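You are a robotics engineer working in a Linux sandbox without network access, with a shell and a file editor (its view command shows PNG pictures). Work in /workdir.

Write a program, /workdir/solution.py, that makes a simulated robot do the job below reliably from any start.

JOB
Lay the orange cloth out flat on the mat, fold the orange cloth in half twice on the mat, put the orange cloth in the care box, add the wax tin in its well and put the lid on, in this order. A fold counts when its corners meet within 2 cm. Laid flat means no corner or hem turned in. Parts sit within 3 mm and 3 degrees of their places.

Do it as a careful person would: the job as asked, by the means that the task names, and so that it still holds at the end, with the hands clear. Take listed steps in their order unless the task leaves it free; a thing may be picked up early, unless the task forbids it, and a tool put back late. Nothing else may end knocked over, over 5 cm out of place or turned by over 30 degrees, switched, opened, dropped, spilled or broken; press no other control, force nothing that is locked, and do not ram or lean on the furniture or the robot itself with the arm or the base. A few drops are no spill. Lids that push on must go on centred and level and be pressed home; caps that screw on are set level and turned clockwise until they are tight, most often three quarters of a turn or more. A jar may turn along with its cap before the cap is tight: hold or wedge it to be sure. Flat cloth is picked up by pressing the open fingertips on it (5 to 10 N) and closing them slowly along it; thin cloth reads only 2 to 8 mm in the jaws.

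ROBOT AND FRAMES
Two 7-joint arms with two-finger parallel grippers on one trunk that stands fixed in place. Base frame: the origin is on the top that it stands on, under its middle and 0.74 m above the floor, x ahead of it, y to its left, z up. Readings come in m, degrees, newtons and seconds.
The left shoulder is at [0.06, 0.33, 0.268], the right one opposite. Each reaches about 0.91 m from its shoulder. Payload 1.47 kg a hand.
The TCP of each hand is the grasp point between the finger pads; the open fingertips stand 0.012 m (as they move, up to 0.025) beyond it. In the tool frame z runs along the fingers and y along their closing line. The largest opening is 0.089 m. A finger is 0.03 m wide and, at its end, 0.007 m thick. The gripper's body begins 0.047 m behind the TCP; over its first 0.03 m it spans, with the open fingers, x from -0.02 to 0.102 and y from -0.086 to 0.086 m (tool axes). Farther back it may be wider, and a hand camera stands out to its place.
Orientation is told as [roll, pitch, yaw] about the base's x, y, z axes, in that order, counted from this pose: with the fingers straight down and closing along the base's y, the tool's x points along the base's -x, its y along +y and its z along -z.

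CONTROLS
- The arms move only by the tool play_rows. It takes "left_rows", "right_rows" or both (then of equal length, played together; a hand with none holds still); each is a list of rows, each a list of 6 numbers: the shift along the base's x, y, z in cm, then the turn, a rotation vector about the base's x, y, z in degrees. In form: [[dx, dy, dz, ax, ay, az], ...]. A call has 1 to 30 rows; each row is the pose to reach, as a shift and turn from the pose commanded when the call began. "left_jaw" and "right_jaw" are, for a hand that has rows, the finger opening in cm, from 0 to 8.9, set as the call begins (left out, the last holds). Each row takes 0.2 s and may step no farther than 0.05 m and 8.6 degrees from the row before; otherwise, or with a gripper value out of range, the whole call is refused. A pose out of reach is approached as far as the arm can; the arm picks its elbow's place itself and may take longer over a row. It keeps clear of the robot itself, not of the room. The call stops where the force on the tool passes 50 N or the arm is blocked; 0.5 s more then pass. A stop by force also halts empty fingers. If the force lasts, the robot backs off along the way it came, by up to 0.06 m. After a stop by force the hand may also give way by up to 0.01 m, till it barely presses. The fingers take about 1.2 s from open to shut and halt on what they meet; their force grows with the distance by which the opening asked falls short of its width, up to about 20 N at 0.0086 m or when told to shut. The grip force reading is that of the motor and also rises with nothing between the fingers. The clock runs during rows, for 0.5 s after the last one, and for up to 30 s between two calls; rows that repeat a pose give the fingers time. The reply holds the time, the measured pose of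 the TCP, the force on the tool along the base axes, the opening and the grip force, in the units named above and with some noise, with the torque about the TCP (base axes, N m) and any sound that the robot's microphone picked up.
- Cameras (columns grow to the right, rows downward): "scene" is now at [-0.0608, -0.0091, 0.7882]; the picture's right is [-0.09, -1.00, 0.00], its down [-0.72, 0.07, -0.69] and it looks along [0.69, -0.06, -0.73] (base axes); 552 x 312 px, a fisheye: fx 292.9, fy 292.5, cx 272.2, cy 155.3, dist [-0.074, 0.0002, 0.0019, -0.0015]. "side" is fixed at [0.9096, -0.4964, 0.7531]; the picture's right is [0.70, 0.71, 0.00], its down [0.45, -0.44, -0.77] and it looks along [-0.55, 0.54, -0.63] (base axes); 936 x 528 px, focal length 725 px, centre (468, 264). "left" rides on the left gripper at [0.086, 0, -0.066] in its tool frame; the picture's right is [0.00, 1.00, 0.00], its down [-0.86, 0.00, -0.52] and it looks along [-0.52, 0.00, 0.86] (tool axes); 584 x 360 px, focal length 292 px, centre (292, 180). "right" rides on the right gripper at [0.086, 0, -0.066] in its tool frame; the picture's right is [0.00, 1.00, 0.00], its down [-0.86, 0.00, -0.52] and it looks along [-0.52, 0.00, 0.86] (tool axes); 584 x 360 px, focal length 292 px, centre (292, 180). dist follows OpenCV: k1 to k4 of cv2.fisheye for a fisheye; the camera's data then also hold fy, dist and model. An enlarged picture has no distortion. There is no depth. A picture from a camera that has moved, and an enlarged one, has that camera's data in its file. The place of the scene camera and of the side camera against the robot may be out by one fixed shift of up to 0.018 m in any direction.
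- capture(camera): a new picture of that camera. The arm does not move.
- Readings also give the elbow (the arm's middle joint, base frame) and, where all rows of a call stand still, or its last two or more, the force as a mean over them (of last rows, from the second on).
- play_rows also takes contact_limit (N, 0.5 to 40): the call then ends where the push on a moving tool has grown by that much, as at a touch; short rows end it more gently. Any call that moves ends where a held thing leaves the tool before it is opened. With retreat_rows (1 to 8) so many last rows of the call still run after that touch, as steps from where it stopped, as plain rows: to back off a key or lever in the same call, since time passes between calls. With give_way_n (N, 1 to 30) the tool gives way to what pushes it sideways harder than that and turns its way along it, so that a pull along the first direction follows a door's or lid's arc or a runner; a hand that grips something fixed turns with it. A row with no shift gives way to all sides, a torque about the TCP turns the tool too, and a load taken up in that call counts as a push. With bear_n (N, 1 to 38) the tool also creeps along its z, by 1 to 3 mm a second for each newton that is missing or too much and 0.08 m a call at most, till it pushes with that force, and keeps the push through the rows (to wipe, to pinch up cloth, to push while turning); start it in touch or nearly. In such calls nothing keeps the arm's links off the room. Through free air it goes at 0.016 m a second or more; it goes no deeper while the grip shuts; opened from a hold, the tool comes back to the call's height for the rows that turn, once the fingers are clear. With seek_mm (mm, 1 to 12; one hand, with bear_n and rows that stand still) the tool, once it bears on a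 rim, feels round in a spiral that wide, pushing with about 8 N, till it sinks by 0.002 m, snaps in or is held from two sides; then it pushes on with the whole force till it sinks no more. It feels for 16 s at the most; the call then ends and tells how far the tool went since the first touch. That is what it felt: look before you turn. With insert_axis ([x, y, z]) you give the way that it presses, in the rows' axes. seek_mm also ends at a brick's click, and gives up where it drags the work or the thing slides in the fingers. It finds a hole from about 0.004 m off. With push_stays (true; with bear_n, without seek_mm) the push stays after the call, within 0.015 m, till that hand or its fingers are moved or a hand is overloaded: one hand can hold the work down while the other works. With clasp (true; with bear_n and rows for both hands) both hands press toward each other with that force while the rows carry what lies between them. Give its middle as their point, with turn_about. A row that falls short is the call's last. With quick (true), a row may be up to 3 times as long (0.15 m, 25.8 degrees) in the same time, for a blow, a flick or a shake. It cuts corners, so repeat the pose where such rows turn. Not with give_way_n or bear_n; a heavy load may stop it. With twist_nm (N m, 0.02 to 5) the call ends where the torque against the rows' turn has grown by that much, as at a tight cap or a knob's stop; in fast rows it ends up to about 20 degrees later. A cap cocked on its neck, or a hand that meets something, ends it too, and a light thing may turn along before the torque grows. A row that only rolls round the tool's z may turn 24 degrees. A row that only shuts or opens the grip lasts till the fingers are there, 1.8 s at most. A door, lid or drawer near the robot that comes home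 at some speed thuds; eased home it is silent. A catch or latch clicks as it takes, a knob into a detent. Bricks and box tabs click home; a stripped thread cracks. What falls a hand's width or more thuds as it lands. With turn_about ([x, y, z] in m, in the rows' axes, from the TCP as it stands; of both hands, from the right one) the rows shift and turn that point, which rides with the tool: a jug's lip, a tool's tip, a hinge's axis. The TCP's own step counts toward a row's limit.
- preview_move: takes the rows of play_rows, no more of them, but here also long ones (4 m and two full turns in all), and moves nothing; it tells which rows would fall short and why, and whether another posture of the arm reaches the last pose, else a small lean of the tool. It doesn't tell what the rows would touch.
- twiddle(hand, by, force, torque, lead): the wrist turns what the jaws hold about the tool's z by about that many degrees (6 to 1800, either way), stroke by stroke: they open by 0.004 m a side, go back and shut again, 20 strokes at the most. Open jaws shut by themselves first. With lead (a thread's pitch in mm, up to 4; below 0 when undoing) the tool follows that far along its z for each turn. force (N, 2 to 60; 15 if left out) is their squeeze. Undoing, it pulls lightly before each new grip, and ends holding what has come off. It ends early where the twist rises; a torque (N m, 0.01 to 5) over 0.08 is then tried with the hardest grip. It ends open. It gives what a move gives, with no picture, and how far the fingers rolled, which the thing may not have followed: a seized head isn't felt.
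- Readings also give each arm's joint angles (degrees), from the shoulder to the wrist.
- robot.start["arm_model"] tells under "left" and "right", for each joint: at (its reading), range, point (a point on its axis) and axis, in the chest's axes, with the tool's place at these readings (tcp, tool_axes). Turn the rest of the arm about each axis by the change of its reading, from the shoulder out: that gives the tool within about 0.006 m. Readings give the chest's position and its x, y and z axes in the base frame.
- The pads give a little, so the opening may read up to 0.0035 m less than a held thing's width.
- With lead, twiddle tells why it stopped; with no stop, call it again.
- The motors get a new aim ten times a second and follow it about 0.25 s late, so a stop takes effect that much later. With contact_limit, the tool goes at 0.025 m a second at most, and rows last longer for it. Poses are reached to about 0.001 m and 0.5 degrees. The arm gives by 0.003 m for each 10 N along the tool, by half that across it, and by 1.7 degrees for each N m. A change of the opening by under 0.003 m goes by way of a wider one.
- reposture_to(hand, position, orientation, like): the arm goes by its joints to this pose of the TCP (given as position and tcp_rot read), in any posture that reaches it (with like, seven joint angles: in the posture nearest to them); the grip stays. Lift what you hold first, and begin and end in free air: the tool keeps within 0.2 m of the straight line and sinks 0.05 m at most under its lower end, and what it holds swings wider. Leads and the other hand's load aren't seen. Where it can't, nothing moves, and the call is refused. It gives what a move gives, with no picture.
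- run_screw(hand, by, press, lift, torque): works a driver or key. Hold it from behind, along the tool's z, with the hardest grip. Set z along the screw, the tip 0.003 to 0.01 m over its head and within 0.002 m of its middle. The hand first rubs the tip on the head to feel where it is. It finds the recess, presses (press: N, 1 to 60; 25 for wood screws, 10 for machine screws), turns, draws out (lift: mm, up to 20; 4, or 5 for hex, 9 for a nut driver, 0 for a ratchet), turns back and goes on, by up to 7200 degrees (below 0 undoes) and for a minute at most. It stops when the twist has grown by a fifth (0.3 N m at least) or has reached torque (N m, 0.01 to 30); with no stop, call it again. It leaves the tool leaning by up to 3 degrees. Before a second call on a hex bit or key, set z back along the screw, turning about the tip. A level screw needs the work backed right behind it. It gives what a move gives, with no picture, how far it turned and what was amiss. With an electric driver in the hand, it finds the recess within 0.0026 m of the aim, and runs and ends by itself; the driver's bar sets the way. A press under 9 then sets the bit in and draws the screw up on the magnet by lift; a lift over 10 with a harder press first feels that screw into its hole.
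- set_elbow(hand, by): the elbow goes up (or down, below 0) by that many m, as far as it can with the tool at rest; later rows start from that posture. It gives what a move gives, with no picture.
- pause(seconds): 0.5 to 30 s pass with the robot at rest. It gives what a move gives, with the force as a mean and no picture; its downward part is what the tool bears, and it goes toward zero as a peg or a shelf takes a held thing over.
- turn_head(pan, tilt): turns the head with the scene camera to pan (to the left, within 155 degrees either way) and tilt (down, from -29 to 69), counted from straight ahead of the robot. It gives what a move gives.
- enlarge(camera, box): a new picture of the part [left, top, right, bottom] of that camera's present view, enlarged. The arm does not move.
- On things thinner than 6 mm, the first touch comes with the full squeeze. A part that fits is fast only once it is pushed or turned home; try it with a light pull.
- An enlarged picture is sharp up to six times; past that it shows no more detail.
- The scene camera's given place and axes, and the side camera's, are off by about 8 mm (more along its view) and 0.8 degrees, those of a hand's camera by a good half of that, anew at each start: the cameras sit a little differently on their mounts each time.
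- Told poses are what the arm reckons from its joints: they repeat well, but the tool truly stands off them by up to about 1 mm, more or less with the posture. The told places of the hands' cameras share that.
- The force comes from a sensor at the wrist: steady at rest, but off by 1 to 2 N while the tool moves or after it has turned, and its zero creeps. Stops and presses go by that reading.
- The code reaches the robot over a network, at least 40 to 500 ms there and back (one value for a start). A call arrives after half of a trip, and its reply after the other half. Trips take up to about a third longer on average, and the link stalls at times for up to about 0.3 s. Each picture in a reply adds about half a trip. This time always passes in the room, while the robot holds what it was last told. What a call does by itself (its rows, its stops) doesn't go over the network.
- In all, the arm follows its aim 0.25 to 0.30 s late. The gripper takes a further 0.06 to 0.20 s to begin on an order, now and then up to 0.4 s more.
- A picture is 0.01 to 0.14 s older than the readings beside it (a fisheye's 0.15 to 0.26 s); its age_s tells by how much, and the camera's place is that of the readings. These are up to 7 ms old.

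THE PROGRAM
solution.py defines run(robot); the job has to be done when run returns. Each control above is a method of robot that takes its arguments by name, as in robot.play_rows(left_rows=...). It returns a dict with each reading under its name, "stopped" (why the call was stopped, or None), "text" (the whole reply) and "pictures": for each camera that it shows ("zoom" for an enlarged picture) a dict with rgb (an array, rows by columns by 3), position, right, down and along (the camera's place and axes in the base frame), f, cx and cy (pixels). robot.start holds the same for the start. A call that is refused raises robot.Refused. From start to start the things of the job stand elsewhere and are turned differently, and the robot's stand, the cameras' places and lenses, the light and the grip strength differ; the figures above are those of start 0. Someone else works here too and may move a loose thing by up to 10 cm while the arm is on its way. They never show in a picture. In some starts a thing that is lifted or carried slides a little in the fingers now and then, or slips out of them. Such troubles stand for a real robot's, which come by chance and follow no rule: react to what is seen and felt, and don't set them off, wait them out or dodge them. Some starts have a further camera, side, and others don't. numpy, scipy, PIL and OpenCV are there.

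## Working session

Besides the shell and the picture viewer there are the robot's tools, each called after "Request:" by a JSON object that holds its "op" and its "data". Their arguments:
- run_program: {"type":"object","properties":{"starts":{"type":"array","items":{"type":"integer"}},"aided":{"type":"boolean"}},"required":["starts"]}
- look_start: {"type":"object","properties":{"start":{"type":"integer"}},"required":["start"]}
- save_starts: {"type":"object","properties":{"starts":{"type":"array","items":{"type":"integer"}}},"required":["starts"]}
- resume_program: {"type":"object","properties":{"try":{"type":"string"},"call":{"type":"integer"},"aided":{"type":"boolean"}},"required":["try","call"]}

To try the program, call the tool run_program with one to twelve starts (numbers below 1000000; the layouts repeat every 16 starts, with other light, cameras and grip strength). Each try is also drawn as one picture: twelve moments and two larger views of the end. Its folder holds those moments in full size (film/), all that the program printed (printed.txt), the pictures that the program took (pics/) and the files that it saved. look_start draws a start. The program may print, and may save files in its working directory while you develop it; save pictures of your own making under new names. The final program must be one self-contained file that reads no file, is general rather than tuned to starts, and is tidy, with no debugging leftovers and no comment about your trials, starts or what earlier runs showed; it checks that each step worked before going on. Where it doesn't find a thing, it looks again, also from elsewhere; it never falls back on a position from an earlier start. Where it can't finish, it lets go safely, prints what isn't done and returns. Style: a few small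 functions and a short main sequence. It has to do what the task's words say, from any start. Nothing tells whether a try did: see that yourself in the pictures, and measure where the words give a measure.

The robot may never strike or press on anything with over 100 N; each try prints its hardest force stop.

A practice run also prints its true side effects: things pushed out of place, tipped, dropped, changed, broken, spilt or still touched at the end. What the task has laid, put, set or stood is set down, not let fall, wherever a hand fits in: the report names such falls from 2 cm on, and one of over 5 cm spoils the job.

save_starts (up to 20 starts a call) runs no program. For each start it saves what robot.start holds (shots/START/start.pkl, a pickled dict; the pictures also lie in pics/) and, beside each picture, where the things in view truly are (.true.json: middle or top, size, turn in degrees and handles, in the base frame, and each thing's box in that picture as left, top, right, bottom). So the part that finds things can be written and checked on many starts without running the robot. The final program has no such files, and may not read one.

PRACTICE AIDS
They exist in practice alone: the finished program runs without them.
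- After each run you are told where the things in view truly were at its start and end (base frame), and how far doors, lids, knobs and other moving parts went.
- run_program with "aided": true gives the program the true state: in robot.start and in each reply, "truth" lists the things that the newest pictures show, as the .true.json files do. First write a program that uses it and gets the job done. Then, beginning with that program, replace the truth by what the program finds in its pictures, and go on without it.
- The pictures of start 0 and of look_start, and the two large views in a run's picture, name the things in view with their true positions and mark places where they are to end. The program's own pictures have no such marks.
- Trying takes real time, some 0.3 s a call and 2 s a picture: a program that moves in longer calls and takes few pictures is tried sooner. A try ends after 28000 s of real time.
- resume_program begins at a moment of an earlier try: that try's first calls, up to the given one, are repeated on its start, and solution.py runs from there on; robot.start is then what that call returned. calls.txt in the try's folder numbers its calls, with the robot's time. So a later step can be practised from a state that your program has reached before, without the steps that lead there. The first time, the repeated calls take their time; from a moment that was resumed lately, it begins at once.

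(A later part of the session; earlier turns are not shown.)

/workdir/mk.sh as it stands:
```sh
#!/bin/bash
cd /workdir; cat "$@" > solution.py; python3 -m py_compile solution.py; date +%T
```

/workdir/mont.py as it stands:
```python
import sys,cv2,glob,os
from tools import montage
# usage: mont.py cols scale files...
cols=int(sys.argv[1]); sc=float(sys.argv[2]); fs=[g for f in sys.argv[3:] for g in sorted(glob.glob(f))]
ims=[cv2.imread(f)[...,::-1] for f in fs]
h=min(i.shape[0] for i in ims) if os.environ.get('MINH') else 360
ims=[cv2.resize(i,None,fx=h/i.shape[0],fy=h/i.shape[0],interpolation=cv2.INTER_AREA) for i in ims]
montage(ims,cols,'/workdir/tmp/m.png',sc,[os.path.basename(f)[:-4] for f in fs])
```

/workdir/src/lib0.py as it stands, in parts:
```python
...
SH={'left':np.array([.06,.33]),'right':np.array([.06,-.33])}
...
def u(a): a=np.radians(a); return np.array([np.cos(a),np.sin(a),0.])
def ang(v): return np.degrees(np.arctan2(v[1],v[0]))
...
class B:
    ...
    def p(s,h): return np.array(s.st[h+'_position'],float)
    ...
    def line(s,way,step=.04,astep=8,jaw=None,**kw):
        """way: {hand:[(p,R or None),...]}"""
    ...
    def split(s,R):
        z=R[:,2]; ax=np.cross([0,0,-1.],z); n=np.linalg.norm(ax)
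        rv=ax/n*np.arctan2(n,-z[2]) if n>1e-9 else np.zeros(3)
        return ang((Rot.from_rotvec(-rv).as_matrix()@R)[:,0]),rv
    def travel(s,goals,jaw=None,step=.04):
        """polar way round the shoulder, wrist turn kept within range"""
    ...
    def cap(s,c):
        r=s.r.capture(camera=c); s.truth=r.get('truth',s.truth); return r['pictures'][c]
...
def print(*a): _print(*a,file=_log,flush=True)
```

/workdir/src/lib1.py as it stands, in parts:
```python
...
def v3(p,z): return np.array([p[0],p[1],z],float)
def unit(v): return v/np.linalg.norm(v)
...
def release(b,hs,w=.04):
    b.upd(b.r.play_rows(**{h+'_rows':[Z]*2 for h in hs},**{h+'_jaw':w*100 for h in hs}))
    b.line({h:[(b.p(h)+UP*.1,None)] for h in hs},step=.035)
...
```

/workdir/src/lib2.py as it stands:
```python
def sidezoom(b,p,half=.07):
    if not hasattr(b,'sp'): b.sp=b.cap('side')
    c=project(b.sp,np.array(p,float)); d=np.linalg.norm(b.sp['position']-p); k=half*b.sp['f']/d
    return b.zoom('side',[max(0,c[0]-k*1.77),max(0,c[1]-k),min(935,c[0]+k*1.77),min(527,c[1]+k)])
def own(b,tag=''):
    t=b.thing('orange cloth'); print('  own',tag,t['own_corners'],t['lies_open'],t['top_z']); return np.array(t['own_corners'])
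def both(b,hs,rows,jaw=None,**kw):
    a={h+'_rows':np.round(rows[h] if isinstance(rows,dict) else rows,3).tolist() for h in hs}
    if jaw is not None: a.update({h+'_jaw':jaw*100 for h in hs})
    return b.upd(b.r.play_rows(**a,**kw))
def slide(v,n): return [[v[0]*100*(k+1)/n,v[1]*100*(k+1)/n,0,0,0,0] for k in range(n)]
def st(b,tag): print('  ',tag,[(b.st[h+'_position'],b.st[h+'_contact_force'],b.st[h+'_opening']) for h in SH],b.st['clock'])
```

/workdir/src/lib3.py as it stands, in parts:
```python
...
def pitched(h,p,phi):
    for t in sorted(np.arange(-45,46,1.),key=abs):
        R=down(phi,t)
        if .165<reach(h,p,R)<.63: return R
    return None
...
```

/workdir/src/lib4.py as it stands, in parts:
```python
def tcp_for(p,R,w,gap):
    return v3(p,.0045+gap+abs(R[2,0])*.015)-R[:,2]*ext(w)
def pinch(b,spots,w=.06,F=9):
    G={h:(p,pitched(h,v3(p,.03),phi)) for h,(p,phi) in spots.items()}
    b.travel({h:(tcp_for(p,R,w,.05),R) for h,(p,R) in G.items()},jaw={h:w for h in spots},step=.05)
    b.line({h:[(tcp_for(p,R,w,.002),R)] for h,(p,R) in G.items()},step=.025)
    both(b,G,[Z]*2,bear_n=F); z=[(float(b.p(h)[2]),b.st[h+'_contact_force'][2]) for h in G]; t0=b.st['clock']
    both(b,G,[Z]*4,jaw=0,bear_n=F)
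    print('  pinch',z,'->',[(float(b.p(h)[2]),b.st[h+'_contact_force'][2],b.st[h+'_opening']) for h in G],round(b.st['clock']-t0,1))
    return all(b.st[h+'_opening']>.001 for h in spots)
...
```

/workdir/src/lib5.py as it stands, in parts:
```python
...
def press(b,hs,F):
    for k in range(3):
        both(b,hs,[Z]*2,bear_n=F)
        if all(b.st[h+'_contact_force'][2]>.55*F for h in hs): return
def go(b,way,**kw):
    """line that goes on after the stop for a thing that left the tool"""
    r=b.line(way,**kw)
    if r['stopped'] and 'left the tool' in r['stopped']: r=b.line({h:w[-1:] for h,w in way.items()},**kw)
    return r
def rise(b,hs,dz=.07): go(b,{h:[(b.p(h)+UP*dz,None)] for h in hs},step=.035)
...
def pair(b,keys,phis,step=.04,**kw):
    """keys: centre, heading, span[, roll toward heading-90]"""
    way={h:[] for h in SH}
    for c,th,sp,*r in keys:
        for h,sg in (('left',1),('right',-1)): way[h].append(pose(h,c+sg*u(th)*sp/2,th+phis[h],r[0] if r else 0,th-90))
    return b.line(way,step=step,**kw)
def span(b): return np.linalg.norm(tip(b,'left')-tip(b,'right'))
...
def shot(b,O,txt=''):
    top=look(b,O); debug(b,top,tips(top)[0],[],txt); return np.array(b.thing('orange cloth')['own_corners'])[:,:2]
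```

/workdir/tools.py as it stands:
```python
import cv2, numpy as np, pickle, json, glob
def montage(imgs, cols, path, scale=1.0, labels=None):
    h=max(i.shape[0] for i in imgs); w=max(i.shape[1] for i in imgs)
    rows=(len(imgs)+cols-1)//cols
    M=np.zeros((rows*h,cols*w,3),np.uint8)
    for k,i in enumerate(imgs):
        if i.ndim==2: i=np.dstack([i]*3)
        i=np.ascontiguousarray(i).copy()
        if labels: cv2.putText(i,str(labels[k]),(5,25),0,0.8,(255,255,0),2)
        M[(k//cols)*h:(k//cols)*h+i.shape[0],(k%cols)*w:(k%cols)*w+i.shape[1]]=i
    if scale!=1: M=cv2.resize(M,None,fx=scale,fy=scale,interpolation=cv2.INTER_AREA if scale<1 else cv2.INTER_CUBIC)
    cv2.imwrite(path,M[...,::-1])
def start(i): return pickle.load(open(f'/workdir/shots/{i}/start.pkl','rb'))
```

View /workdir/tmp/m.png

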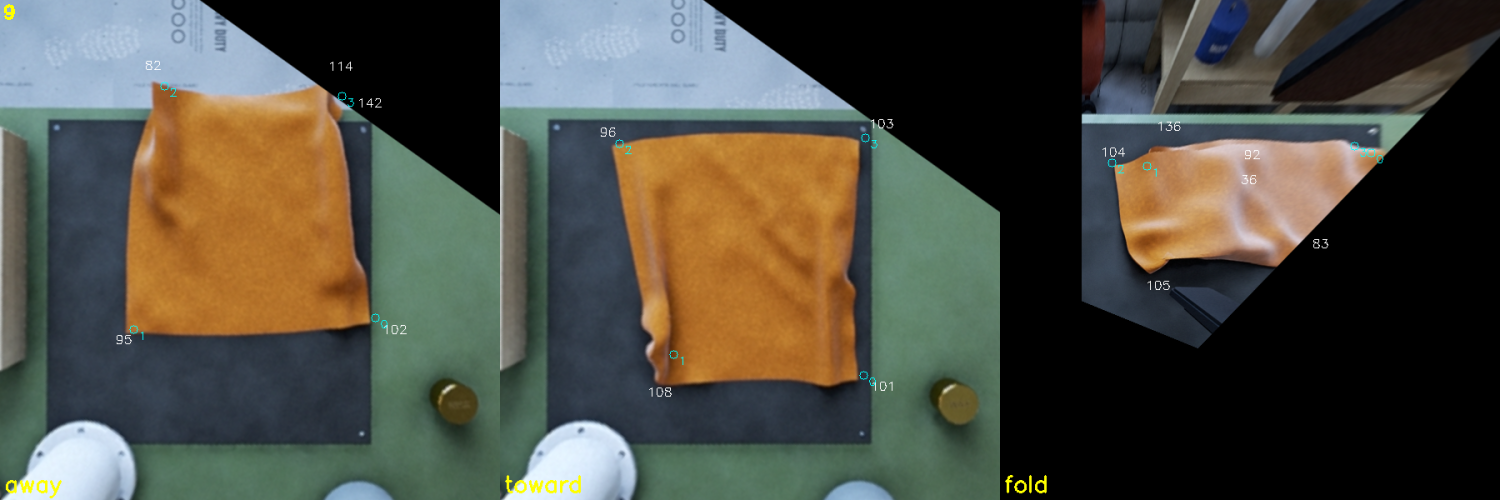

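View /workdir/tmp/m2.png

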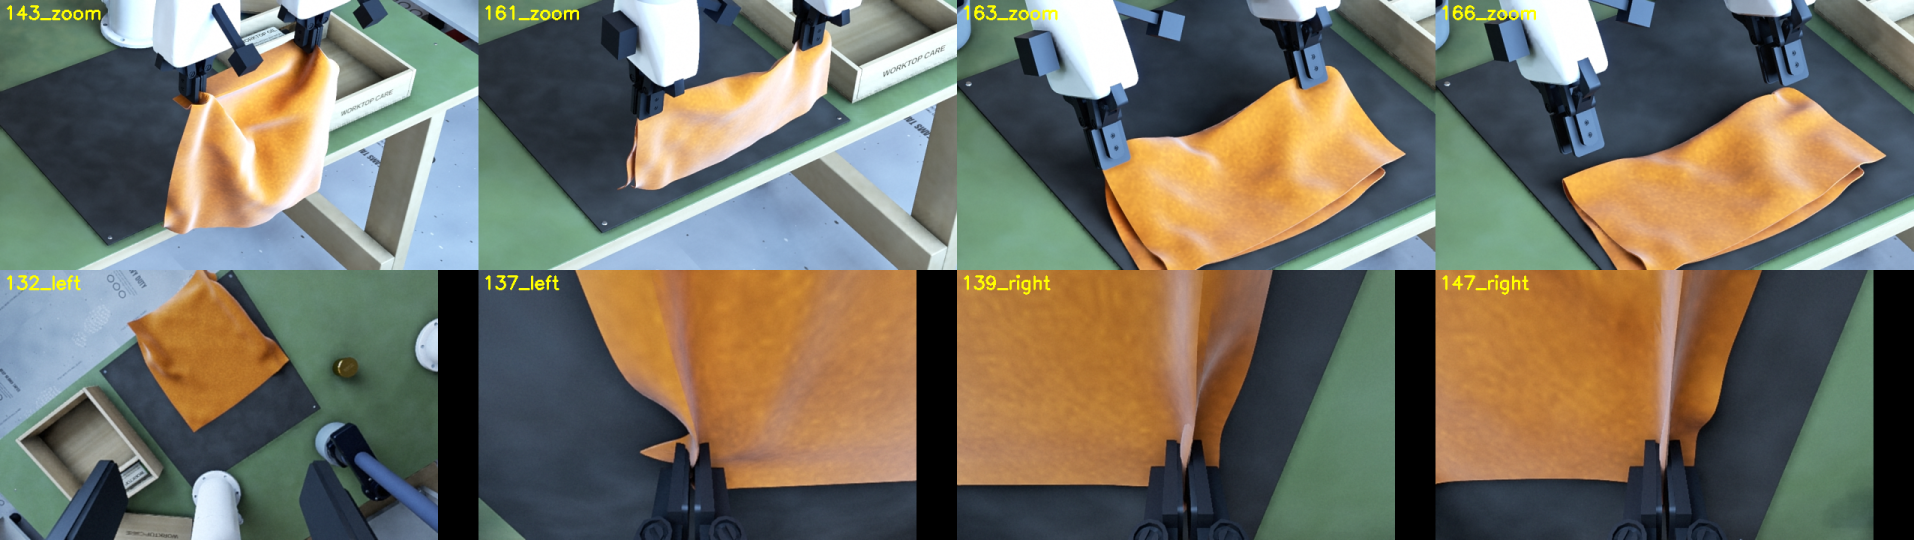

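```bash
cd /workdir && cat > tr.py <<'EOF'
import sys
# tr.py run t0 t1 [hand]
r,t0,t1=sys.argv[1],float(sys.argv[2]),float(sys.argv[3]); h=sys.argv[4] if len(sys.argv)>4 else 'lr'
for l in open(f'/workdir/runs/{r}/trace.txt'):
    t,rest=l.split(' ',1)
    if t0<=float(t)<=t1:
        a=rest.strip().split(' | ')
        print(t,' | '.join(x.replace(', ',',') for x,k in zip(a,'lr') if k in h))
EOF
python3 tr.py 015_start9 240 259 l; python3 tr.py 015_start9 277 284; python3 - <<'EOF'
import pickle
s=pickle.load(open('/workdir/shots/9/start.pkl','rb'))
import json
for h in ('left','right'):
    m=s['arm_model'][h]
    print(h,json.dumps(m,default=lambda x:x.tolist())[:1300])
EOF
```

```text
243.2 [0.2524,0.2355,0.0308] [1.1,-8.4,-177.2] F[-2.0,-16.6,14.0] o0.0024 q[18.8,-19.0,5.7,173.8,12.3,32.7,16.2]
246.2 [0.5628,0.2324,0.329] [-0.8,-0.5,-179.8] F[0.1,-3.9,-0.3] o0.0024 q[8.6,7.2,3.0,91.5,-1.1,82.0,11.9]
247.3 [0.5628,0.2319,0.3286] [-1.0,-0.4,-179.7] F[0.1,-1.7,0.0] o0.0024 q[8.7,7.2,3.0,91.6,-1.3,81.8,12.2]
251.7 [0.2038,0.2248,0.0414] [0.5,-20.0,179.6] F[4.6,-2.2,16.9] o0.0024 q[21.5,-20.4,6.4,171.5,15.7,47.8,14.4]
252.8 [0.203,0.2263,0.0431] [0.3,-20.3,179.7] F[4.7,-0.2,6.9] o0.0024 q[21.3,-20.9,6.3,171.5,15.4,48.6,14.4]
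255.1 [0.1936,0.2581,0.0333] [-0.1,-21.0,179.8] F[-0.1,0.3,-0.4] o0.0597 q[17.1,-22.5,3.8,175.1,11.5,47.8,10.9]
256.2 [0.1931,0.2579,0.103] [0.0,-20.8,179.8] F[-0.3,-0.2,-0.4] o0.0597 q[16.0,-40.1,3.4,171.0,9.1,69.1,13.3]
258.8 [0.2793,0.1725,0.4484] [-0.1,21.0,144.3] F[0.2,0.2,0.0] o0.0887 q[27.0,-52.7,3.7,127.4,5.0,84.2,-5.4]
278.8 [0.325,0.2542,0.0734] [29.7,-0.1,-89.9] F[0.2,-0.3,-0.7] o0.0032 q[-21.5,-30.9,23.6,181.3,-75.2,-11.1,170.2] | [0.3226,0.0252,0.0714] [30.4,0.0,-89.7] F[0.8,-0.1,1.2] o0.0027 q[34.3,7.5,26.0,141.6,-65.5,32.3,26.6]
280.4 [0.3255,0.2545,0.0735] [29.6,-0.1,-89.8] F[-0.2,-0.4,-0.6] o0.0184 q[-21.5,-30.8,23.5,181.3,-75.0,-11.1,170.0] | [0.3225,0.0254,0.0714] [30.4,-0.1,-89.7] F[0.3,-0.1,1.1] o0.018 q[34.3,7.6,26.1,141.6,-65.4,32.4,26.4]
281.4 [0.3208,0.2548,0.076] [29.7,-0.1,-89.9] F[-0.2,-0.1,-0.6] o0.0184 q[-4.9,-30.7,5.0,181.2,-83.1,-2.6,174.1] | [0.3074,0.0254,0.0778] [30.4,-0.1,-89.7] F[0.3,-0.3,1.7] o0.018 q[35.1,5.2,27.4,143.1,-62.5,33.1,25.9]
283.0 [0.3206,0.2546,0.0768] [29.5,0.0,-90.4] F[0.0,0.0,-0.7] o0.0884 q[3.1,-30.6,-3.9,180.9,-85.8,1.4,174.2] | [0.3181,0.0027,0.0915] [28.2,2.5,-94.8] F[0.5,-0.1,1.1] o0.018 q[32.5,-0.3,25.9,146.6,-54.9,29.5,21.6]
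left {"at": [-61.38, -21.48, 25.95, 119.61, 9.43, 80.02, 141.33], "range": [[-175.0, 175.0], [-116.0, 118.0], [-175.0, 175.0], [-3.0, 181.0], [-175.0, 175.0], [-95.0, 178.0], [-175.0, 175.0]], "point": [[0.06, 0.33, 0.0], [0.06, 0.33, 0.0], [0.0086, 0.2358, 0.2727], [0.0498, 0.2634, 0.29], [0.3314, 0.4726, 0.3058], [0.3314, 0.4726, 0.3058], [0.3908, 0.5199, 0.2088]], "axis": [[0.0, 0.0, -1.0], [-0.8778, 0.4789, 0.0], [0.1754, 0.3214, -0.9306], [-0.5944, 0.7881, 0.1602], [-0.769, -0.6152, 0.1736], [-0.6249, 0.7807, -0.0011], [-0.0004, 0.0011, 1.0]], "slides": [false, false, false, false, false, false, false], "tcp": [0.3909, 0.5198, 0.059], "tool_axes": [[-1.0, -0.0001, -0.0004], [-0.0001, 1.0, -0.0011], [0.0004, -0.0011, -1.0]]}
right {"at": [35.11, 12.67, 7.87, 94.43, -1.85, 73.0, -136.66], "range": [[-175.0, 175.0], [-116.0, 118.0], [-175.0, 175.0], [-3.0, 181.0], [-175.0, 175.0], [-95.0, 178.0], [-175.0, 175.0]], "point": [[0.06, -0.33, 0.0], [0.06, -0.33, 0.0], [0.1126, -0.293, 0.2859], [0.1499, -0.258, 0.2745], [0.4064, -0.0195, 0.2486], [0.4064, -0.0195, 0.2486], [0.4618, 0.0326, 0.1516]], "axis": [[0.0, 0.0, 1.0], [-0.5751, 0.8181, 0.0], [0.1794, 0.1261, 0.9757], [-0.679, 0.7335, 0.0301], [0.6959, 0.6562, -0.292], [-0.6863, 0.7274, -0.0009], [0.0009, -0.0003, -1.0]], "slides": [false, false, false, false, false, false, false], "tcp": [0.4619, 0.0326, 0.0018], "tool_axes": [[-1.0, 0.0002, -0.0009], [0.0002, 1.0, -0.0003], [0.0009, -0.0003, -1.0]]}
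```

```bash
cd /workdir && R=runs/015_start9; ls $R/pics | grep png | tr '\n' ' '; python3 mont.py 3 1 $(ls $R/pics/*_left.png | sed -n '3,4p;6p') $(ls $R/pics/*_right.png | sed -n '1,3p')
```

```text
118_left.png 132_left.png 137_left.png 139_right.png 142_side.png 143_zoom.png 146_left.png 147_right.png 152_left.png 158_left.png 159_right.png 161_zoom.png 163_zoom.png 166_zoom.png 168_left.png 
```

View /workdir/tmp/m.png

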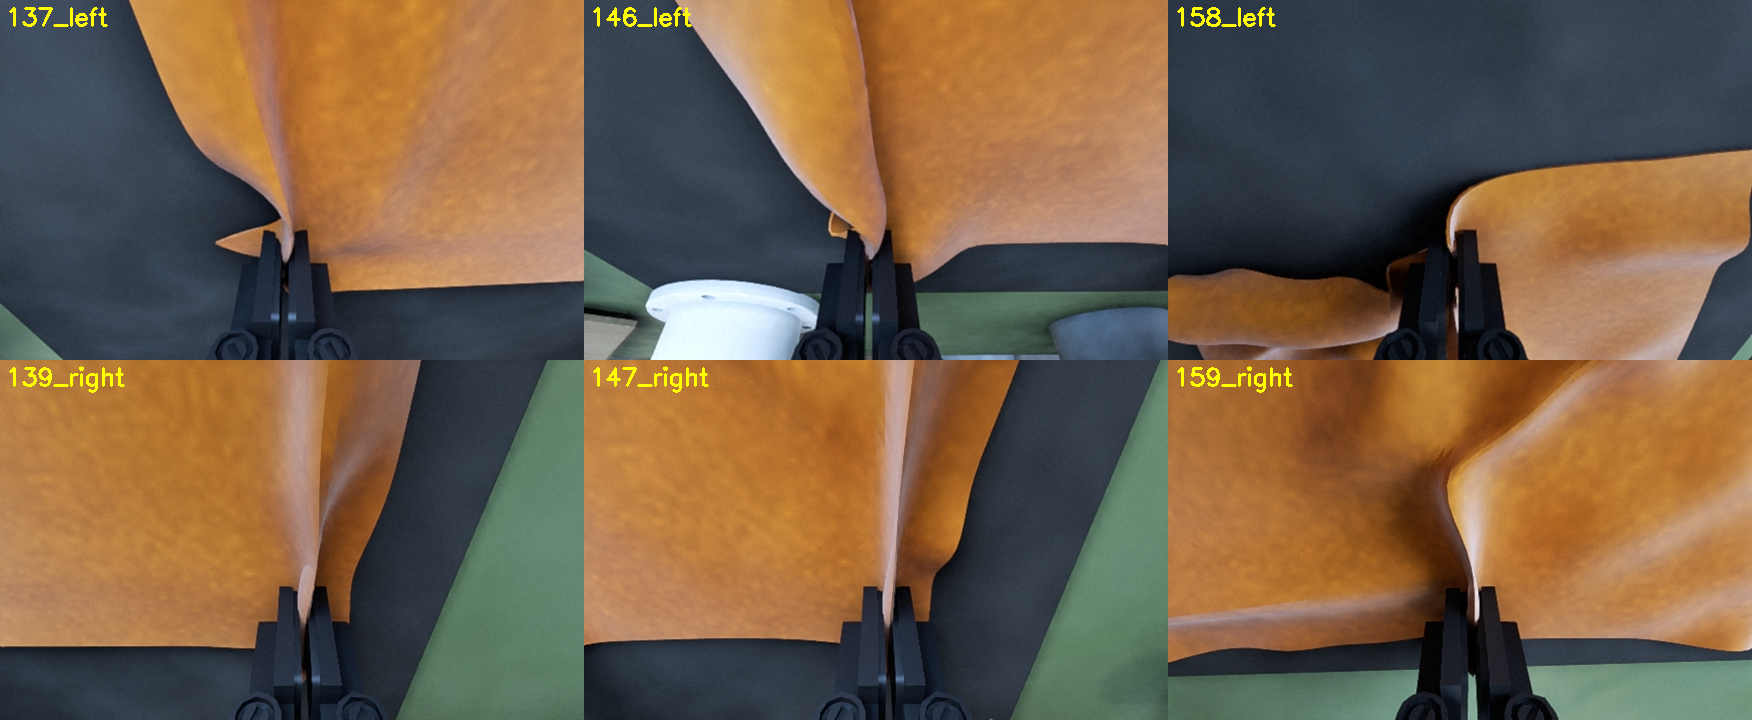

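```bash
cd /workdir && cat > src/lib6.py <<'EOF'
SG=(('left',1),('right',-1))
def lay(b,cr,cl,O,es,toward,w=.06,pics=False,ins=.014):
    e=unit(cl-cr); th=ang(e); body=(1 if toward else -1)*u(th-90)[:2]
    pr,pl=cr+e*(w/2+ins)+body*.013,cl-e*(w/2+ins)+body*.013
    phis={'left':-90,'right':-90}
    if not pinch(b,{'left':(pl,th-90),'right':(pr,th-90)},w): release(b,SH); return
    if pics: b.cap('left');b.cap('right')
    n=u(es-90)[:2]; E=u(es)[:2]; d=-n if toward else n
    end=O+d*(.137 if toward else .19)-E*(0 if toward else .06); c=(pl+pr)/2; sp=np.linalg.norm(pl-pr); top=end-d*(.38 if toward else .33)
    pair(b,[(v3(c+(top-c)*.25,.15),th,min(sp,.18)),(v3(top,.31),es,.165)],phis,.05)
    pair(b,[(v3(top,.31),es,.25)],phis,.007,contact_limit=1); sp=span(b)-.006; print('span',sp)
    K=((.37,.21),(.27,.18),(.16,.12),(.07,.06),(.0,.03)) if toward else ((.33,.25),(.25,.19),(.16,.13),(.07,.06),(0,.02))
    pair(b,[(v3(end-d*k,z),es,sp) for k,z in K],phis,.035)
    if toward:
        pair(b,[(v3(end,.018),es,sp-.012),(v3(end,.006),es,sp-.036)],phis,.008)
        if pics: b.cap('left');b.cap('right')
        press(b,SH,8); st(b,'down')
        both(b,SH,{h:[r[:2]+[-.3*((k+1)/8)**2]+r[3:] for k,r in enumerate(slide(sg*E*.06+d*.004,8))] for h,sg in SG},jaw=w,bear_n=8); st(b,'open')
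    else: both(b,SH,{h:slide(sg*E*.03,4) for h,sg in SG},jaw=.04)
    rise(b,SH)
def fold1(b,mr,ml,O,es,w=.06):
    e=unit(ml-mr); th=ang(e); pr,pl=mr+e*.016,ml-e*.016; phis={'left':0,'right':0}
    if not pinch(b,{'left':(pl,th+phis['left']),'right':(pr,th+phis['right'])},w): release(b,SH); return
    b.cap('left');b.cap('right')
    c=(pl+pr)/2; sp=np.linalg.norm(pl-pr); d=u(es-90)[:2]; end=O+d*.1-u(es)[:2]*.0
    pair(b,[(v3(c,.09),th,sp),(v3(c-d*.04,.16),th,sp),(v3(end-d*.21,.18),es,sp)],phis,.035); own(b,'hang')
    pair(b,[(v3(end-d*k,z),es,sp,-r) for k,z,r in ((.2,.135,-5),(.13,.1,-15),(.06,.05,-25),(0,.016,-30))],phis,.03); sidezoom(b,v3(O+d*.03,.03),.13); own(b,'down'); st(b,'down')
    both(b,SH,[Z]*2,jaw=.018)
    go(b,{h:[(b.p(h)+v3(d*.04,.015),None),(b.p(h)+v3(d*.045,.08),None)] for h in SH},step=.02); sidezoom(b,v3(O+d*.03,.03),.13)
EOF
python3 - <<'EOF'
import re
s=open('/workdir/src/lib5.py').read()
print([l for l in s.splitlines() if 'roll' in l])
EOF
cat > src/e12.py <<'EOF'
def run(robot):
    b=B(robot); b.st=robot.play_rows(left_rows=[Z]); O=np.array([.325,.14]); es=90
    lay(b,np.array([.464,.002]),np.array([.452,.298]),O,es,False)
    C=shot(b,O,'away')
    lay(b,C[0],C[1],O,es,True,pics=True)
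    C=shot(b,O,'toward')
    fold1(b,(C[0]+C[3])/2,(C[1]+C[2])/2,O,es)
    C=shot(b,O,'fold')
EOF
python3 - <<'EOF'
import numpy as np
from scipy.spatial.transform import Rotation as Rot
# roll>0 with toward=0: where do the fingers point?
print(Rot.from_rotvec(np.radians(30)*np.array([0,-1,0])).apply([0,0,-1]))
EOF
```

```text
['def pose(h,p,phi,roll=0,toward=0):', '    if roll: R=Rot.from_rotvec(np.radians(roll)*u(toward-90)).as_matrix()@R', '    """keys: centre, heading, span[, roll toward heading-90]"""']
[ 0.5        0.        -0.8660254]
```

```bash
cd /workdir && sed -i 's/es,sp,-r) for k,z,r/es,sp,r) for k,z,r/' src/lib6.py && ./mk.sh src/lib[0-6].py src/e12.py
```

```text
07:25:44
```

Request:
{"op": "resume_program", "data": {"try": "runs/013_start9", "call": 91, "aided": true}}

```text
start 9: the program ran to its end; ended at 292 s after 44 calls; force stops 2, the hardest at 50 N; side effects: none; picture: runs/016_start9/film.png
truly, at the start (base frame, m): orange cloth middle [0.372, -0.189, 0.017], its own corners [[0.357, -0.3, 0.001], [0.364, -0.204, 0.001], [0.281, -0.125, 0.001], [0.492, -0.16, 0.001]], 33% lying open; mat top [0.29, 0.18, 0.003], turned 90.0 degrees; care box top [0.359, 0.505, 0.005], turned 90.0 degrees; wax tin middle [0.153, -0.107, 0.016], turned -87.0 degrees; box lid middle [0.009, 0.589, 0.02], turned 49.0 degrees; care box middle [0.329, 0.505, 0.028], turned 90.0 degrees; oil flask middle [0.233, 0.474, 0.018], turned 90.0 degrees
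truly, at the end (base frame, m): orange cloth middle [0.375, 0.147, 0.01], its own corners [[0.3, 0.005, 0.004], [0.302, 0.279, 0.004], [0.324, 0.296, 0.004], [0.329, 0.037, 0.022]], 49% lying open; mat top [0.29, 0.18, 0.003], turned 90.0 degrees; care box top [0.359, 0.505, 0.005], turned 90.0 degrees; wax tin middle [0.153, -0.107, 0.016], turned -87.0 degrees; box lid middle [0.009, 0.589, 0.02], turned 49.0 degrees
```

```bash
cd /workdir; R=runs/016_start9; cat $R/log.txt; python3 mont.py 5 0.66 $R/dbg*.png $R/pics/*zoom.png $(ls $R/pics/*_left.png | sed -n '3,4p;6p') $(ls $R/pics/*_right.png | sed -n '1,3p'); tail -1 $R/calls.txt
```

```text
  pinch [(0.0255, 5.3), (0.0255, 11.3)] -> [(0.0293, 11.1, 0.0032), (0.03, 7.4, 0.0041)] 6.2
   STOP 226.0 stopped in row 2 (left hand): the force on the tool changed by as much as was asked; the commanded pose now li
span 0.18321159412035692
  cloth [[0.238, -0.078, 0.001], [0.229, 0.217, 0.004], [0.514, 0.195, -0.011], [0.514, -0.018, 0.001]] 0.92 0.035 area 0.853 t 236.3
   STOP 246.5 stopped in row 1 (left hand): the force on the tool passed its limit at 50 N (the readings are from after the 
  pinch [(0.0251, 12.7), (0.0235, 8.1)] -> [(0.0301, 0.3, 0.0027), (0.0285, 1.0, 0.0027)] 5.5
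   STOP 251.5 stopped in row 3 (left hand): the force on the tool changed by as much as was asked; the commanded pose now li
span 0.18270238793187057
   down [([0.1988, 0.2119, 0.0363], [3.3, 0.2, 6.5], 0.0027), ([0.1913, 0.0691, 0.0388], [3.5, 0.4, 13.3], 0.0032)] 259.1
   open [([0.1927, 0.27, 0.0279], [-1.3, -12.8, 11.0], 0.0627), ([0.1848, 0.0112, 0.0256], [0.2, 9.5, 2.8], 0.0615)] 261.4
  cloth [[0.178, 0.035, 0.004], [0.182, 0.225, 0.004], [0.454, 0.293, 0.004], [0.455, -0.004, 0.004]] 0.87 0.034 area 0.863 t 266.1
   STOP 276.2 stopped in row 1 (left hand): the force on the tool passed its limit at 50 N (the readings are from after the 
  pinch [(0.025, 12.5), (0.0253, 12.3)] -> [(0.029, 8.1, 0.0027), (0.0297, 1.8, 0.0032)] 3.0
  own hang [[0.189, 0.021, 0.01], [0.198, 0.217, 0.015], [0.424, 0.293, 0.005], [0.43, 0.005, 0.004]] 0.74 0.047
  own down [[0.3, 0.005, 0.004], [0.302, 0.279, 0.004], [0.324, 0.296, 0.004], [0.333, 0.036, 0.022]] 0.46 0.034
   down [([0.4379, 0.2449, 0.0381], [0.1, -0.4, -0.1], 0.0027), ([0.4375, 0.0348, 0.0373], [0.3, 0.3, 0.5], 0.0027)] 282.3
  cloth [[0.3, 0.005, 0.004], [0.302, 0.279, 0.004], [0.324, 0.296, 0.004], [0.329, 0.037, 0.022]] 0.49 0.034 area 0.473 t 291.4
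135 291.5 s capture
```

View /workdir/tmp/m.png

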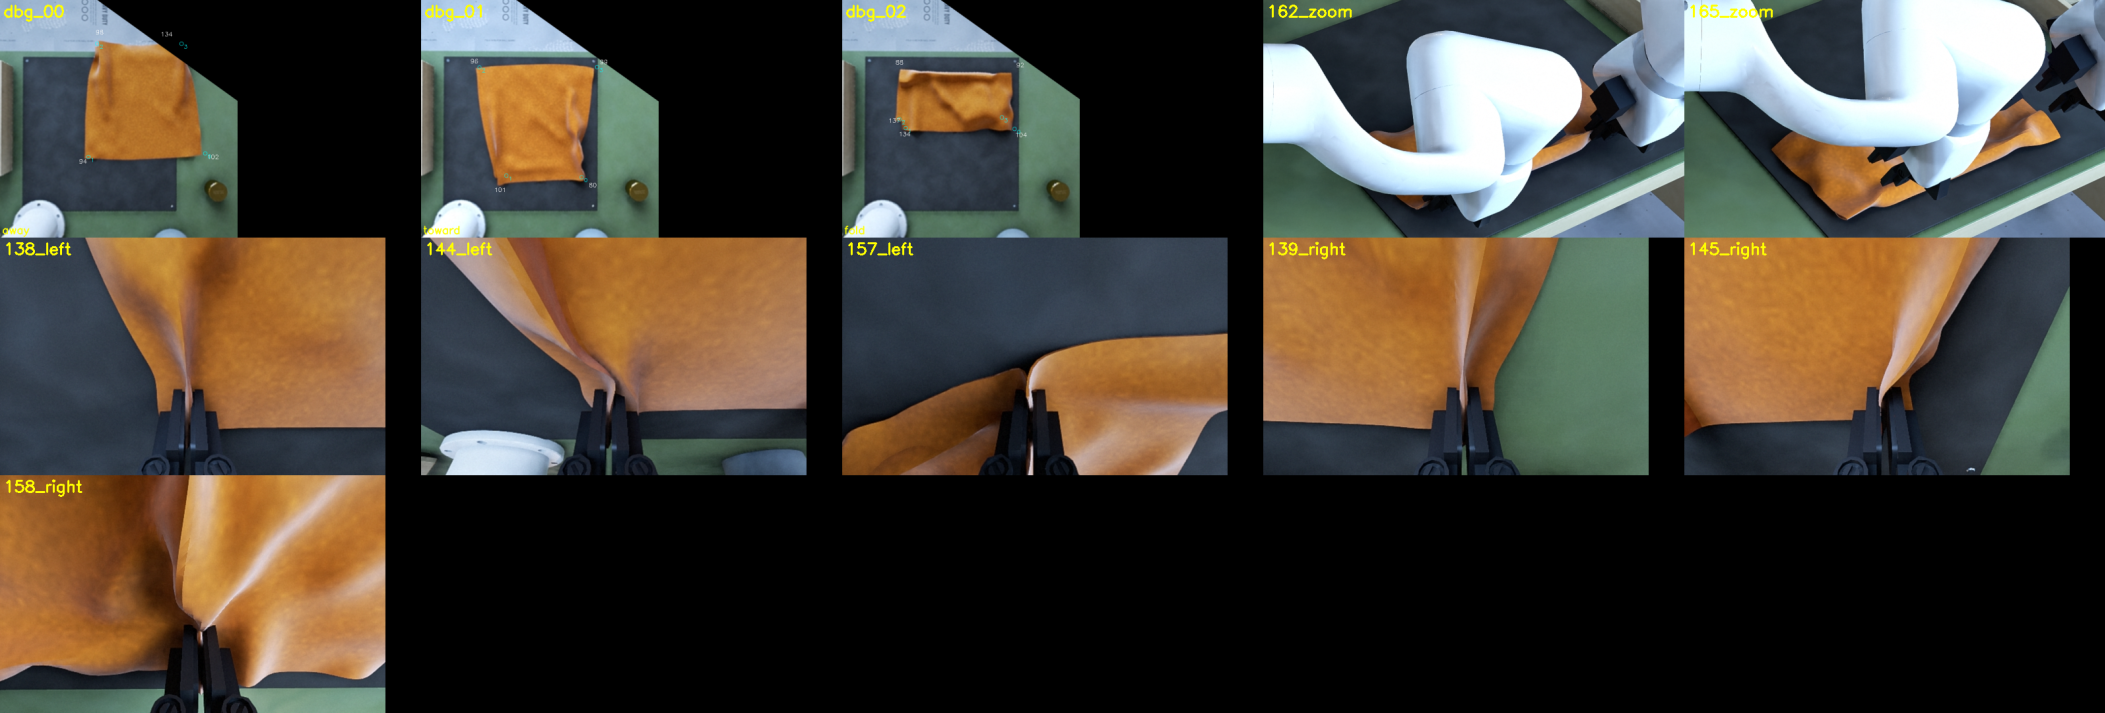

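```bash
cd /workdir; python3 tr.py 016_start9 238 262; python3 tr.py 016_start9 270 280; cat runs/016_start9/printed.txt | head
```

```text
238.9 [0.2432,0.1742,0.0757] [0.3,-0.3,-178.2] F[-0.1,-0.4,0.5] o0.06 q[22.3,-32.7,23.0,172.7,20.0,39.6,28.1] | [0.2489,-0.034,0.0756] [0.4,-0.5,-178.3] F[0.2,-0.4,0.0] o0.06 q[-58.5,13.1,113.7,151.3,-20.3,36.4,70.7]
239.9 [0.2442,0.1734,0.0276] [0.0,0.0,-178.3] F[0.0,0.0,0.3] o0.06 q[20.7,-17.6,26.4,174.3,20.2,22.9,29.0] | [0.2501,-0.0326,0.0276] [-0.2,0.0,-178.2] F[0.1,0.1,0.0] o0.06 q[-53.0,-9.0,113.8,152.7,20.4,24.8,40.6]
241.0 [0.2443,0.1724,0.0251] [-0.2,0.2,-178.3] F[-4.1,1.2,12.7] o0.0612 q[20.3,-16.6,27.0,174.1,19.7,22.0,29.7] | [0.2499,-0.0301,0.0235] [-1.0,0.1,-177.9] F[-1.6,1.3,8.1] o0.0612 q[-55.7,-10.2,117.3,152.6,24.3,23.7,37.6]
246.5 [0.2492,0.1654,0.0301] [0.9,0.7,-178.4] F[0.2,-2.6,0.3] o0.0027 q[21.0,-17.0,26.5,173.4,20.6,22.0,29.0] | [0.2507,-0.0255,0.0285] [-1.7,0.3,-177.8] F[0.4,1.9,1.0] o0.0027 q[-53.9,-9.2,115.3,152.5,22.8,23.7,38.6]
250.0 [0.5666,0.2247,0.3339] [-0.3,-0.3,-179.6] F[0.0,0.2,-0.2] o0.0027 q[3.1,8.1,9.6,89.7,-1.6,82.6,13.3] | [0.5666,0.0546,0.3341] [-2.3,3.7,179.8] F[0.3,-0.2,-0.1] o0.0027 q[10.2,41.2,54.0,54.5,-34.0,92.9,51.8]
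251.5 [0.5674,0.2337,0.3348] [-0.2,-0.2,179.9] F[0.2,-1.5,-0.4] o0.0027 q[2.5,7.9,9.2,89.9,-1.5,82.6,11.6] | [0.566,0.0443,0.3345] [-1.8,2.7,180.0] F[0.1,1.6,-0.1] o0.0027 q[9.1,40.7,53.9,54.9,-33.0,93.8,50.8]
255.5 [0.1943,0.2267,0.0536] [-11.7,-14.8,-178.4] F[0.2,-0.4,0.1] o0.0027 q[17.7,-26.6,23.7,171.4,13.0,53.0,27.8] | [0.1885,0.0488,0.0553] [0.2,-0.5,179.9] F[-0.1,0.2,-0.3] o0.0027 q[0.7,16.6,68.4,141.8,-26.6,35.3,90.7]
257.7 [0.199,0.2121,0.0365] [0.3,-18.6,-179.9] F[2.8,0.2,5.8] o0.0027 q[18.4,-20.5,15.2,172.2,21.7,45.7,14.4] | [0.1913,0.071,0.0375] [-0.4,0.6,179.8] F[3.5,2.1,14.5] o0.0041 q[12.3,22.3,57.4,137.6,-35.2,34.6,97.8]
259.1 [0.1988,0.2119,0.0363] [0.4,-18.6,-179.9] F[3.3,0.2,6.5] o0.0027 q[18.4,-20.5,15.2,172.3,21.8,45.6,14.4] | [0.1913,0.0691,0.0388] [-0.1,0.5,179.7] F[3.5,0.4,13.3] o0.0032 q[11.7,21.9,58.0,137.8,-34.5,34.8,97.3]
261.4 [0.1927,0.27,0.0279] [1.0,-18.6,179.6] F[-1.3,-12.8,11.0] o0.0627 q[10.2,-25.3,9.1,178.1,14.6,45.5,5.7] | [0.1848,0.0112,0.0256] [-1.1,0.3,-179.7] F[0.2,9.5,2.8] o0.0615 q[-0.1,13.5,65.2,150.7,-29.3,25.3,90.8]
270.9 [0.3185,0.2432,0.0758] [-0.2,0.0,-90.4] F[0.0,-0.3,-0.1] o0.06 q[-19.1,-28.6,44.0,165.9,31.2,40.0,85.9] | [0.3153,0.0311,0.0762] [0.2,-0.2,-90.3] F[0.3,0.0,0.5] o0.06 q[-23.2,62.1,87.9,127.9,-68.5,72.0,11.0]
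272.1 [0.3176,0.2426,0.0272] [0.1,-0.1,-90.4] F[-0.2,-0.2,-0.2] o0.06 q[-24.7,-14.1,51.2,167.9,28.4,23.6,88.9] | [0.3167,0.0319,0.0271] [0.1,-0.2,-90.3] F[0.5,-0.1,0.2] o0.06 q[-20.4,65.3,80.8,127.9,-75.0,68.4,12.9]
273.2 [0.3189,0.2426,0.025] [-0.2,0.1,-90.4] F[-2.4,-0.4,12.5] o0.0612 q[-25.9,-13.0,51.9,167.5,27.0,23.1,89.8] | [0.317,0.032,0.0253] [0.1,-0.3,-90.3] F[-0.6,-5.0,12.3] o0.0609 q[-20.1,65.2,80.4,127.8,-75.1,68.3,12.9]
276.2 [0.3169,0.2425,0.029] [-0.2,0.0,-90.5] F[-2.3,-0.4,8.1] o0.0027 q[-24.2,-14.9,50.7,167.8,28.6,24.6,88.6] | [0.3147,0.033,0.0297] [-0.1,0.4,-90.4] F[-0.4,-0.3,1.8] o0.0032 q[-20.8,64.9,81.1,128.3,-74.7,67.6,13.0]
279.2 [0.2155,0.2463,0.2045] [0.2,-0.1,-89.9] F[0.1,-0.5,-0.6] o0.0027 q[-5.9,-74.5,25.0,165.2,24.1,87.8,90.4] | [0.2151,0.034,0.2047] [0.2,0.2,-90.0] F[0.4,0.2,0.1] o0.0027 q[-25.8,55.5,111.3,130.1,-51.1,82.0,18.2]
```

```bash
cd /workdir && grep -n "236\.[0-9] s" runs/016_start9/calls.txt; cat > src/lib7.py <<'EOF'
def pinch(b,spots,w=.06,F=9,shift=None):
    G={h:(p,pitched(h,v3(p,.03),phi)) for h,(p,phi) in spots.items()}
    b.travel({h:(tcp_for(p,R,w,.05),R) for h,(p,R) in G.items()},jaw={h:w for h in spots},step=.05)
    b.line({h:[(tcp_for(p,R,w,.002),R)] for h,(p,R) in G.items()},step=.025)
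    press(b,G,F); z=[(float(b.p(h)[2]),b.st[h+'_contact_force'][2]) for h in G]; t0=b.st['clock']
    both(b,G,{h:slide(shift[h],5) for h in G} if shift else [Z]*4,jaw=0,bear_n=F)
    print('  pinch',z,'->',[(float(b.p(h)[2]),b.st[h+'_contact_force'],b.st[h+'_opening']) for h in G],round(b.st['clock']-t0,1))
    return all(b.st[h+'_opening']>.001 for h in spots)
def lay(b,cr,cl,O,es,toward,w=.06,pics=False,ins=.010):
    e=unit(cl-cr); th=ang(e); body=(1 if toward else -1)*u(th-90)[:2]
    pr,pl=cr+e*(w/2+ins)+body*.013,cl-e*(w/2+ins)+body*.013
    phis={'left':-90,'right':-90}
    if not pinch(b,{'left':(pl,th-90),'right':(pr,th-90)},w,shift={'left':-e*w*.45,'right':e*w*.45}): release(b,SH); return
    if pics: b.cap('left');b.cap('right')
    n=u(es-90)[:2]; E=u(es)[:2]; d=-n if toward else n
    end=O+d*(.137 if toward else .19)-E*(0 if toward else .06); c=(pl+pr)/2; sp=span(b); top=end-d*(.38 if toward else .33); print('span0',sp)
    pair(b,[(v3(c+(top-c)*.25,.15),th,sp-.004),(v3(top,.31),es,sp-.004)],phis,.05); st(b,'up')
    pair(b,[(v3(top,.31),es,sp+.05)],phis,.002,contact_limit=.7); sp=span(b)-.003; print('span',sp); st(b,'taut')
    if pics: b.cap('left');b.cap('right'); sidezoom(b,v3(top,.29),.08)
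    K=((.37,.21),(.27,.18),(.16,.12),(.07,.06),(.015,.025)) if toward else ((.33,.25),(.25,.19),(.16,.13),(.07,.06),(0,.02))
    pair(b,[(v3(end-d*k,z),es,sp) for k,z in K],phis,.035)
    if toward:
        if pics: b.cap('left');b.cap('right')
        pair(b,[(v3(end,.005),es,sp)],phis,.01)
        press(b,SH,8); st(b,'down')
        if pics: b.cap('left');b.cap('right')
        both(b,SH,{h:[r[:2]+[-.3*((k+1)/7)**2]+r[3:] for k,r in enumerate(slide(sg*E*.05+d*.004,7))] for h,sg in SG},jaw=w,bear_n=8); st(b,'open')
    else: both(b,SH,{h:slide(sg*E*.03,4) for h,sg in SG},jaw=.04)
    rise(b,SH)
EOF
cat > src/e13.py <<'EOF'
def run(robot):
    b=B(robot); b.st=robot.play_rows(left_rows=[Z]); O=np.array([.325,.14]); es=90
    b.cap('left'); C=own(b)[:,:2]
    lay(b,C[0],C[1],O,es,True,pics=True)
    C=shot(b,O,'toward')
EOF
./mk.sh src/lib[0-7].py src/e13.py
```

```text
102:102 236.3 s play_rows
103:103 236.4 s capture
07:34:46
```

Request:
{"op": "resume_program", "data": {"try": "runs/016_start9", "call": 103, "aided": true}}

```text
start 9: the program ran to its end; ended at 266 s after 25 calls; force stops 1, the hardest at 50 N; side effects: none; picture: runs/017_start9/film.png
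truly, at the start (base frame, m): orange cloth middle [0.372, -0.189, 0.017], its own corners [[0.357, -0.3, 0.001], [0.364, -0.204, 0.001], [0.281, -0.125, 0.001], [0.492, -0.16, 0.001]], 33% lying open; mat top [0.29, 0.18, 0.003], turned 90.0 degrees; care box top [0.359, 0.505, 0.005], turned 90.0 degrees; wax tin middle [0.153, -0.107, 0.016], turned -87.0 degrees; box lid middle [0.009, 0.589, 0.02], turned 49.0 degrees; care box middle [0.329, 0.505, 0.028], turned 90.0 degrees; oil flask middle [0.233, 0.474, 0.018], turned 90.0 degrees
truly, at the end (base frame, m): orange cloth middle [0.32, 0.138, 0.007], its own corners [[0.19, -0.007, 0.004], [0.192, 0.269, 0.004], [0.47, 0.276, 0.004], [0.448, -0.009, 0.004]], 94% lying open; mat top [0.29, 0.18, 0.003], turned 90.0 degrees; care box top [0.359, 0.505, 0.005], turned 90.0 degrees; wax tin middle [0.153, -0.107, 0.016], turned -87.0 degrees; box lid middle [0.009, 0.589, 0.02], turned 49.0 degrees
```

```bash
cd /workdir; R=runs/017_start9; cat $R/log.txt; python3 mont.py 5 0.66 $(ls $R/pics/*_left.png | sed -n '2,5p') $R/pics/*zoom.png $(ls $R/pics/*_right.png | sed -n '1,4p') $R/dbg*.png; tail -1 $R/calls.txt
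```

```text
  own  [[0.238, -0.078, 0.001], [0.229, 0.217, 0.004], [0.514, 0.195, -0.011], [0.514, -0.018, 0.001]] 0.92 0.035
   STOP 245.2 stopped in row 5 (left hand): the force on the tool passed its limit at 50 N (the readings are from after the 
  pinch [(0.0253, 11.9), (0.0235, 8.7)] -> [(0.0298, [0.5, -0.1, 1.0], 0.0044), (0.0325, [4.1, -3.1, 8.7], 0.0044)] 2.4
span0 0.16093287316441218
   up [([0.568, 0.2182, 0.3342], [-0.1, -0.1, 0.1], 0.0024), ([0.5623, 0.0607, 0.332], [0.1, -0.1, -0.2], 0.0027)] 249.0
   STOP 250.8 stopped in row 6 (right hand): the force on the tool changed by as much as was asked; the commanded pose now l
span 0.16873485374395314
   taut [([0.5672, 0.226, 0.3349], [0.1, -0.7, -0.4], 0.0024), ([0.5637, 0.0531, 0.3336], [0.1, 0.7, -0.3], 0.0027)] 250.8
   down [([0.1978, 0.2241, 0.0341], [0.8, -0.7, 7.3], 0.0024), ([0.1859, 0.0567, 0.0318], [-4.1, 1.0, 7.0], 0.0027)] 258.8
   open [([0.1938, 0.2713, 0.0278], [-1.2, -11.2, 12.3], 0.0632), ([0.1846, 0.0112, 0.0247], [-1.1, 6.4, 8.5], 0.0621)] 261.2
  cloth [[0.19, -0.007, 0.004], [0.192, 0.269, 0.004], [0.47, 0.276, 0.004], [0.448, -0.009, 0.004]] 0.94 0.036 area 0.904 t 265.9
128 266.0 s capture
```

View /workdir/tmp/m.png

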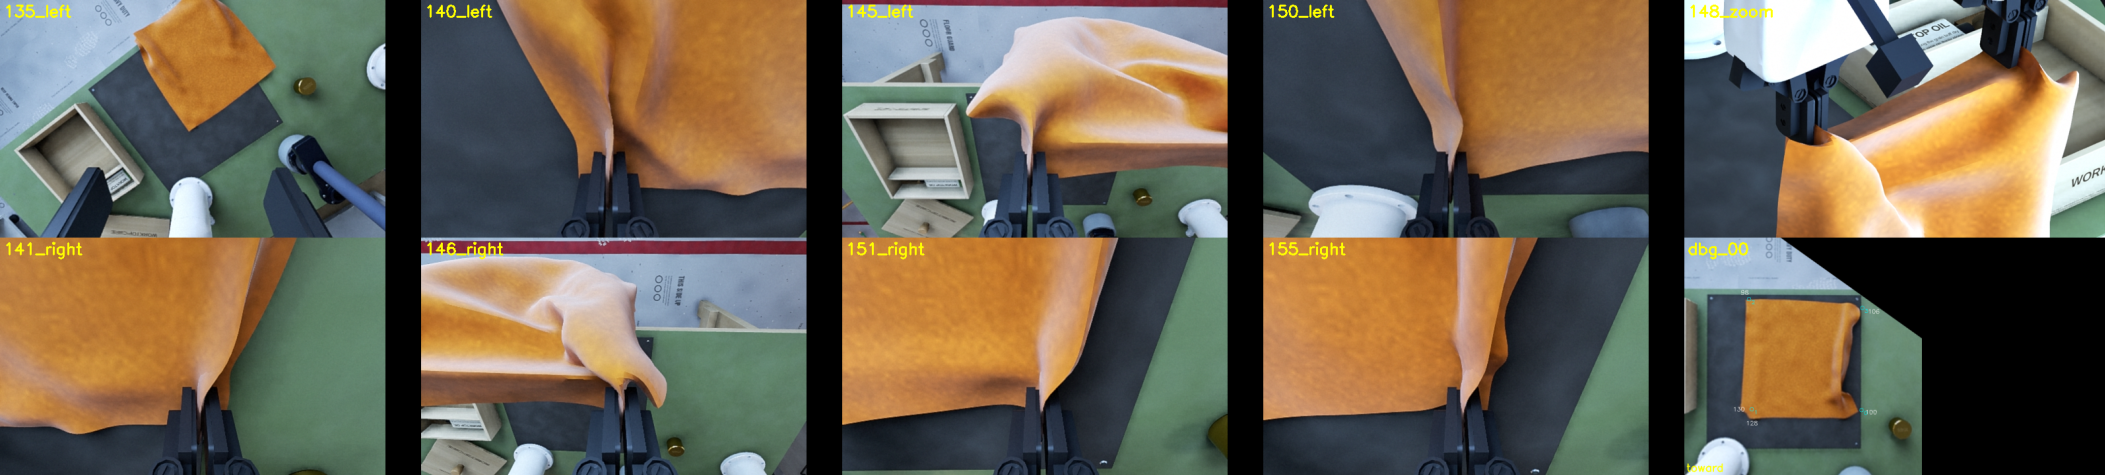

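```bash
cd /workdir && R=runs/017_start9; python3 mont.py 3 1 $R/dbg*.png $(ls $R/pics/*_left.png | sed -n '5,5p') $R/pics/*zoom.png; python3 tr.py 017_start9 240 247
```

```text
240.6 [0.2436,0.1772,0.0759] [0.1,-1.1,-178.3] F[0.1,-0.1,0.2] o0.06 q[22.0,-32.4,22.1,172.4,19.4,40.4,27.4] | [0.2493,-0.0383,0.0757] [-0.3,-0.1,-178.2] F[0.4,-0.2,-0.2] o0.06 q[-60.5,14.8,114.6,152.5,-22.8,35.8,71.9]
241.7 [0.2441,0.1774,0.0281] [0.1,-1.2,-178.3] F[0.0,-0.1,0.2] o0.06 q[20.8,-17.8,24.4,174.0,20.2,24.4,27.4] | [0.2496,-0.0366,0.0274] [0.2,0.1,-178.2] F[0.2,-0.5,-0.1] o0.06 q[-51.6,-8.4,112.2,153.3,18.4,24.7,42.1]
242.8 [0.2445,0.1769,0.0253] [0.0,-0.9,-178.3] F[-3.7,0.9,11.9] o0.0612 q[20.6,-16.7,24.9,174.1,19.9,23.0,27.8] | [0.2499,-0.0333,0.0235] [-0.6,0.1,-177.9] F[-2.3,1.9,8.7] o0.0612 q[-55.1,-9.8,116.4,153.0,23.0,23.8,38.4]
245.2 [0.2457,0.1497,0.0298] [0.0,-0.7,-178.0] F[0.5,-0.1,1.0] o0.0044 q[20.8,-14.5,28.3,170.6,18.5,23.8,33.3] | [0.2529,-0.011,0.0325] [0.1,0.2,-178.7] F[4.1,-3.1,8.7] o0.0044 q[-54.9,-12.7,117.3,148.3,24.1,27.9,40.1]
```

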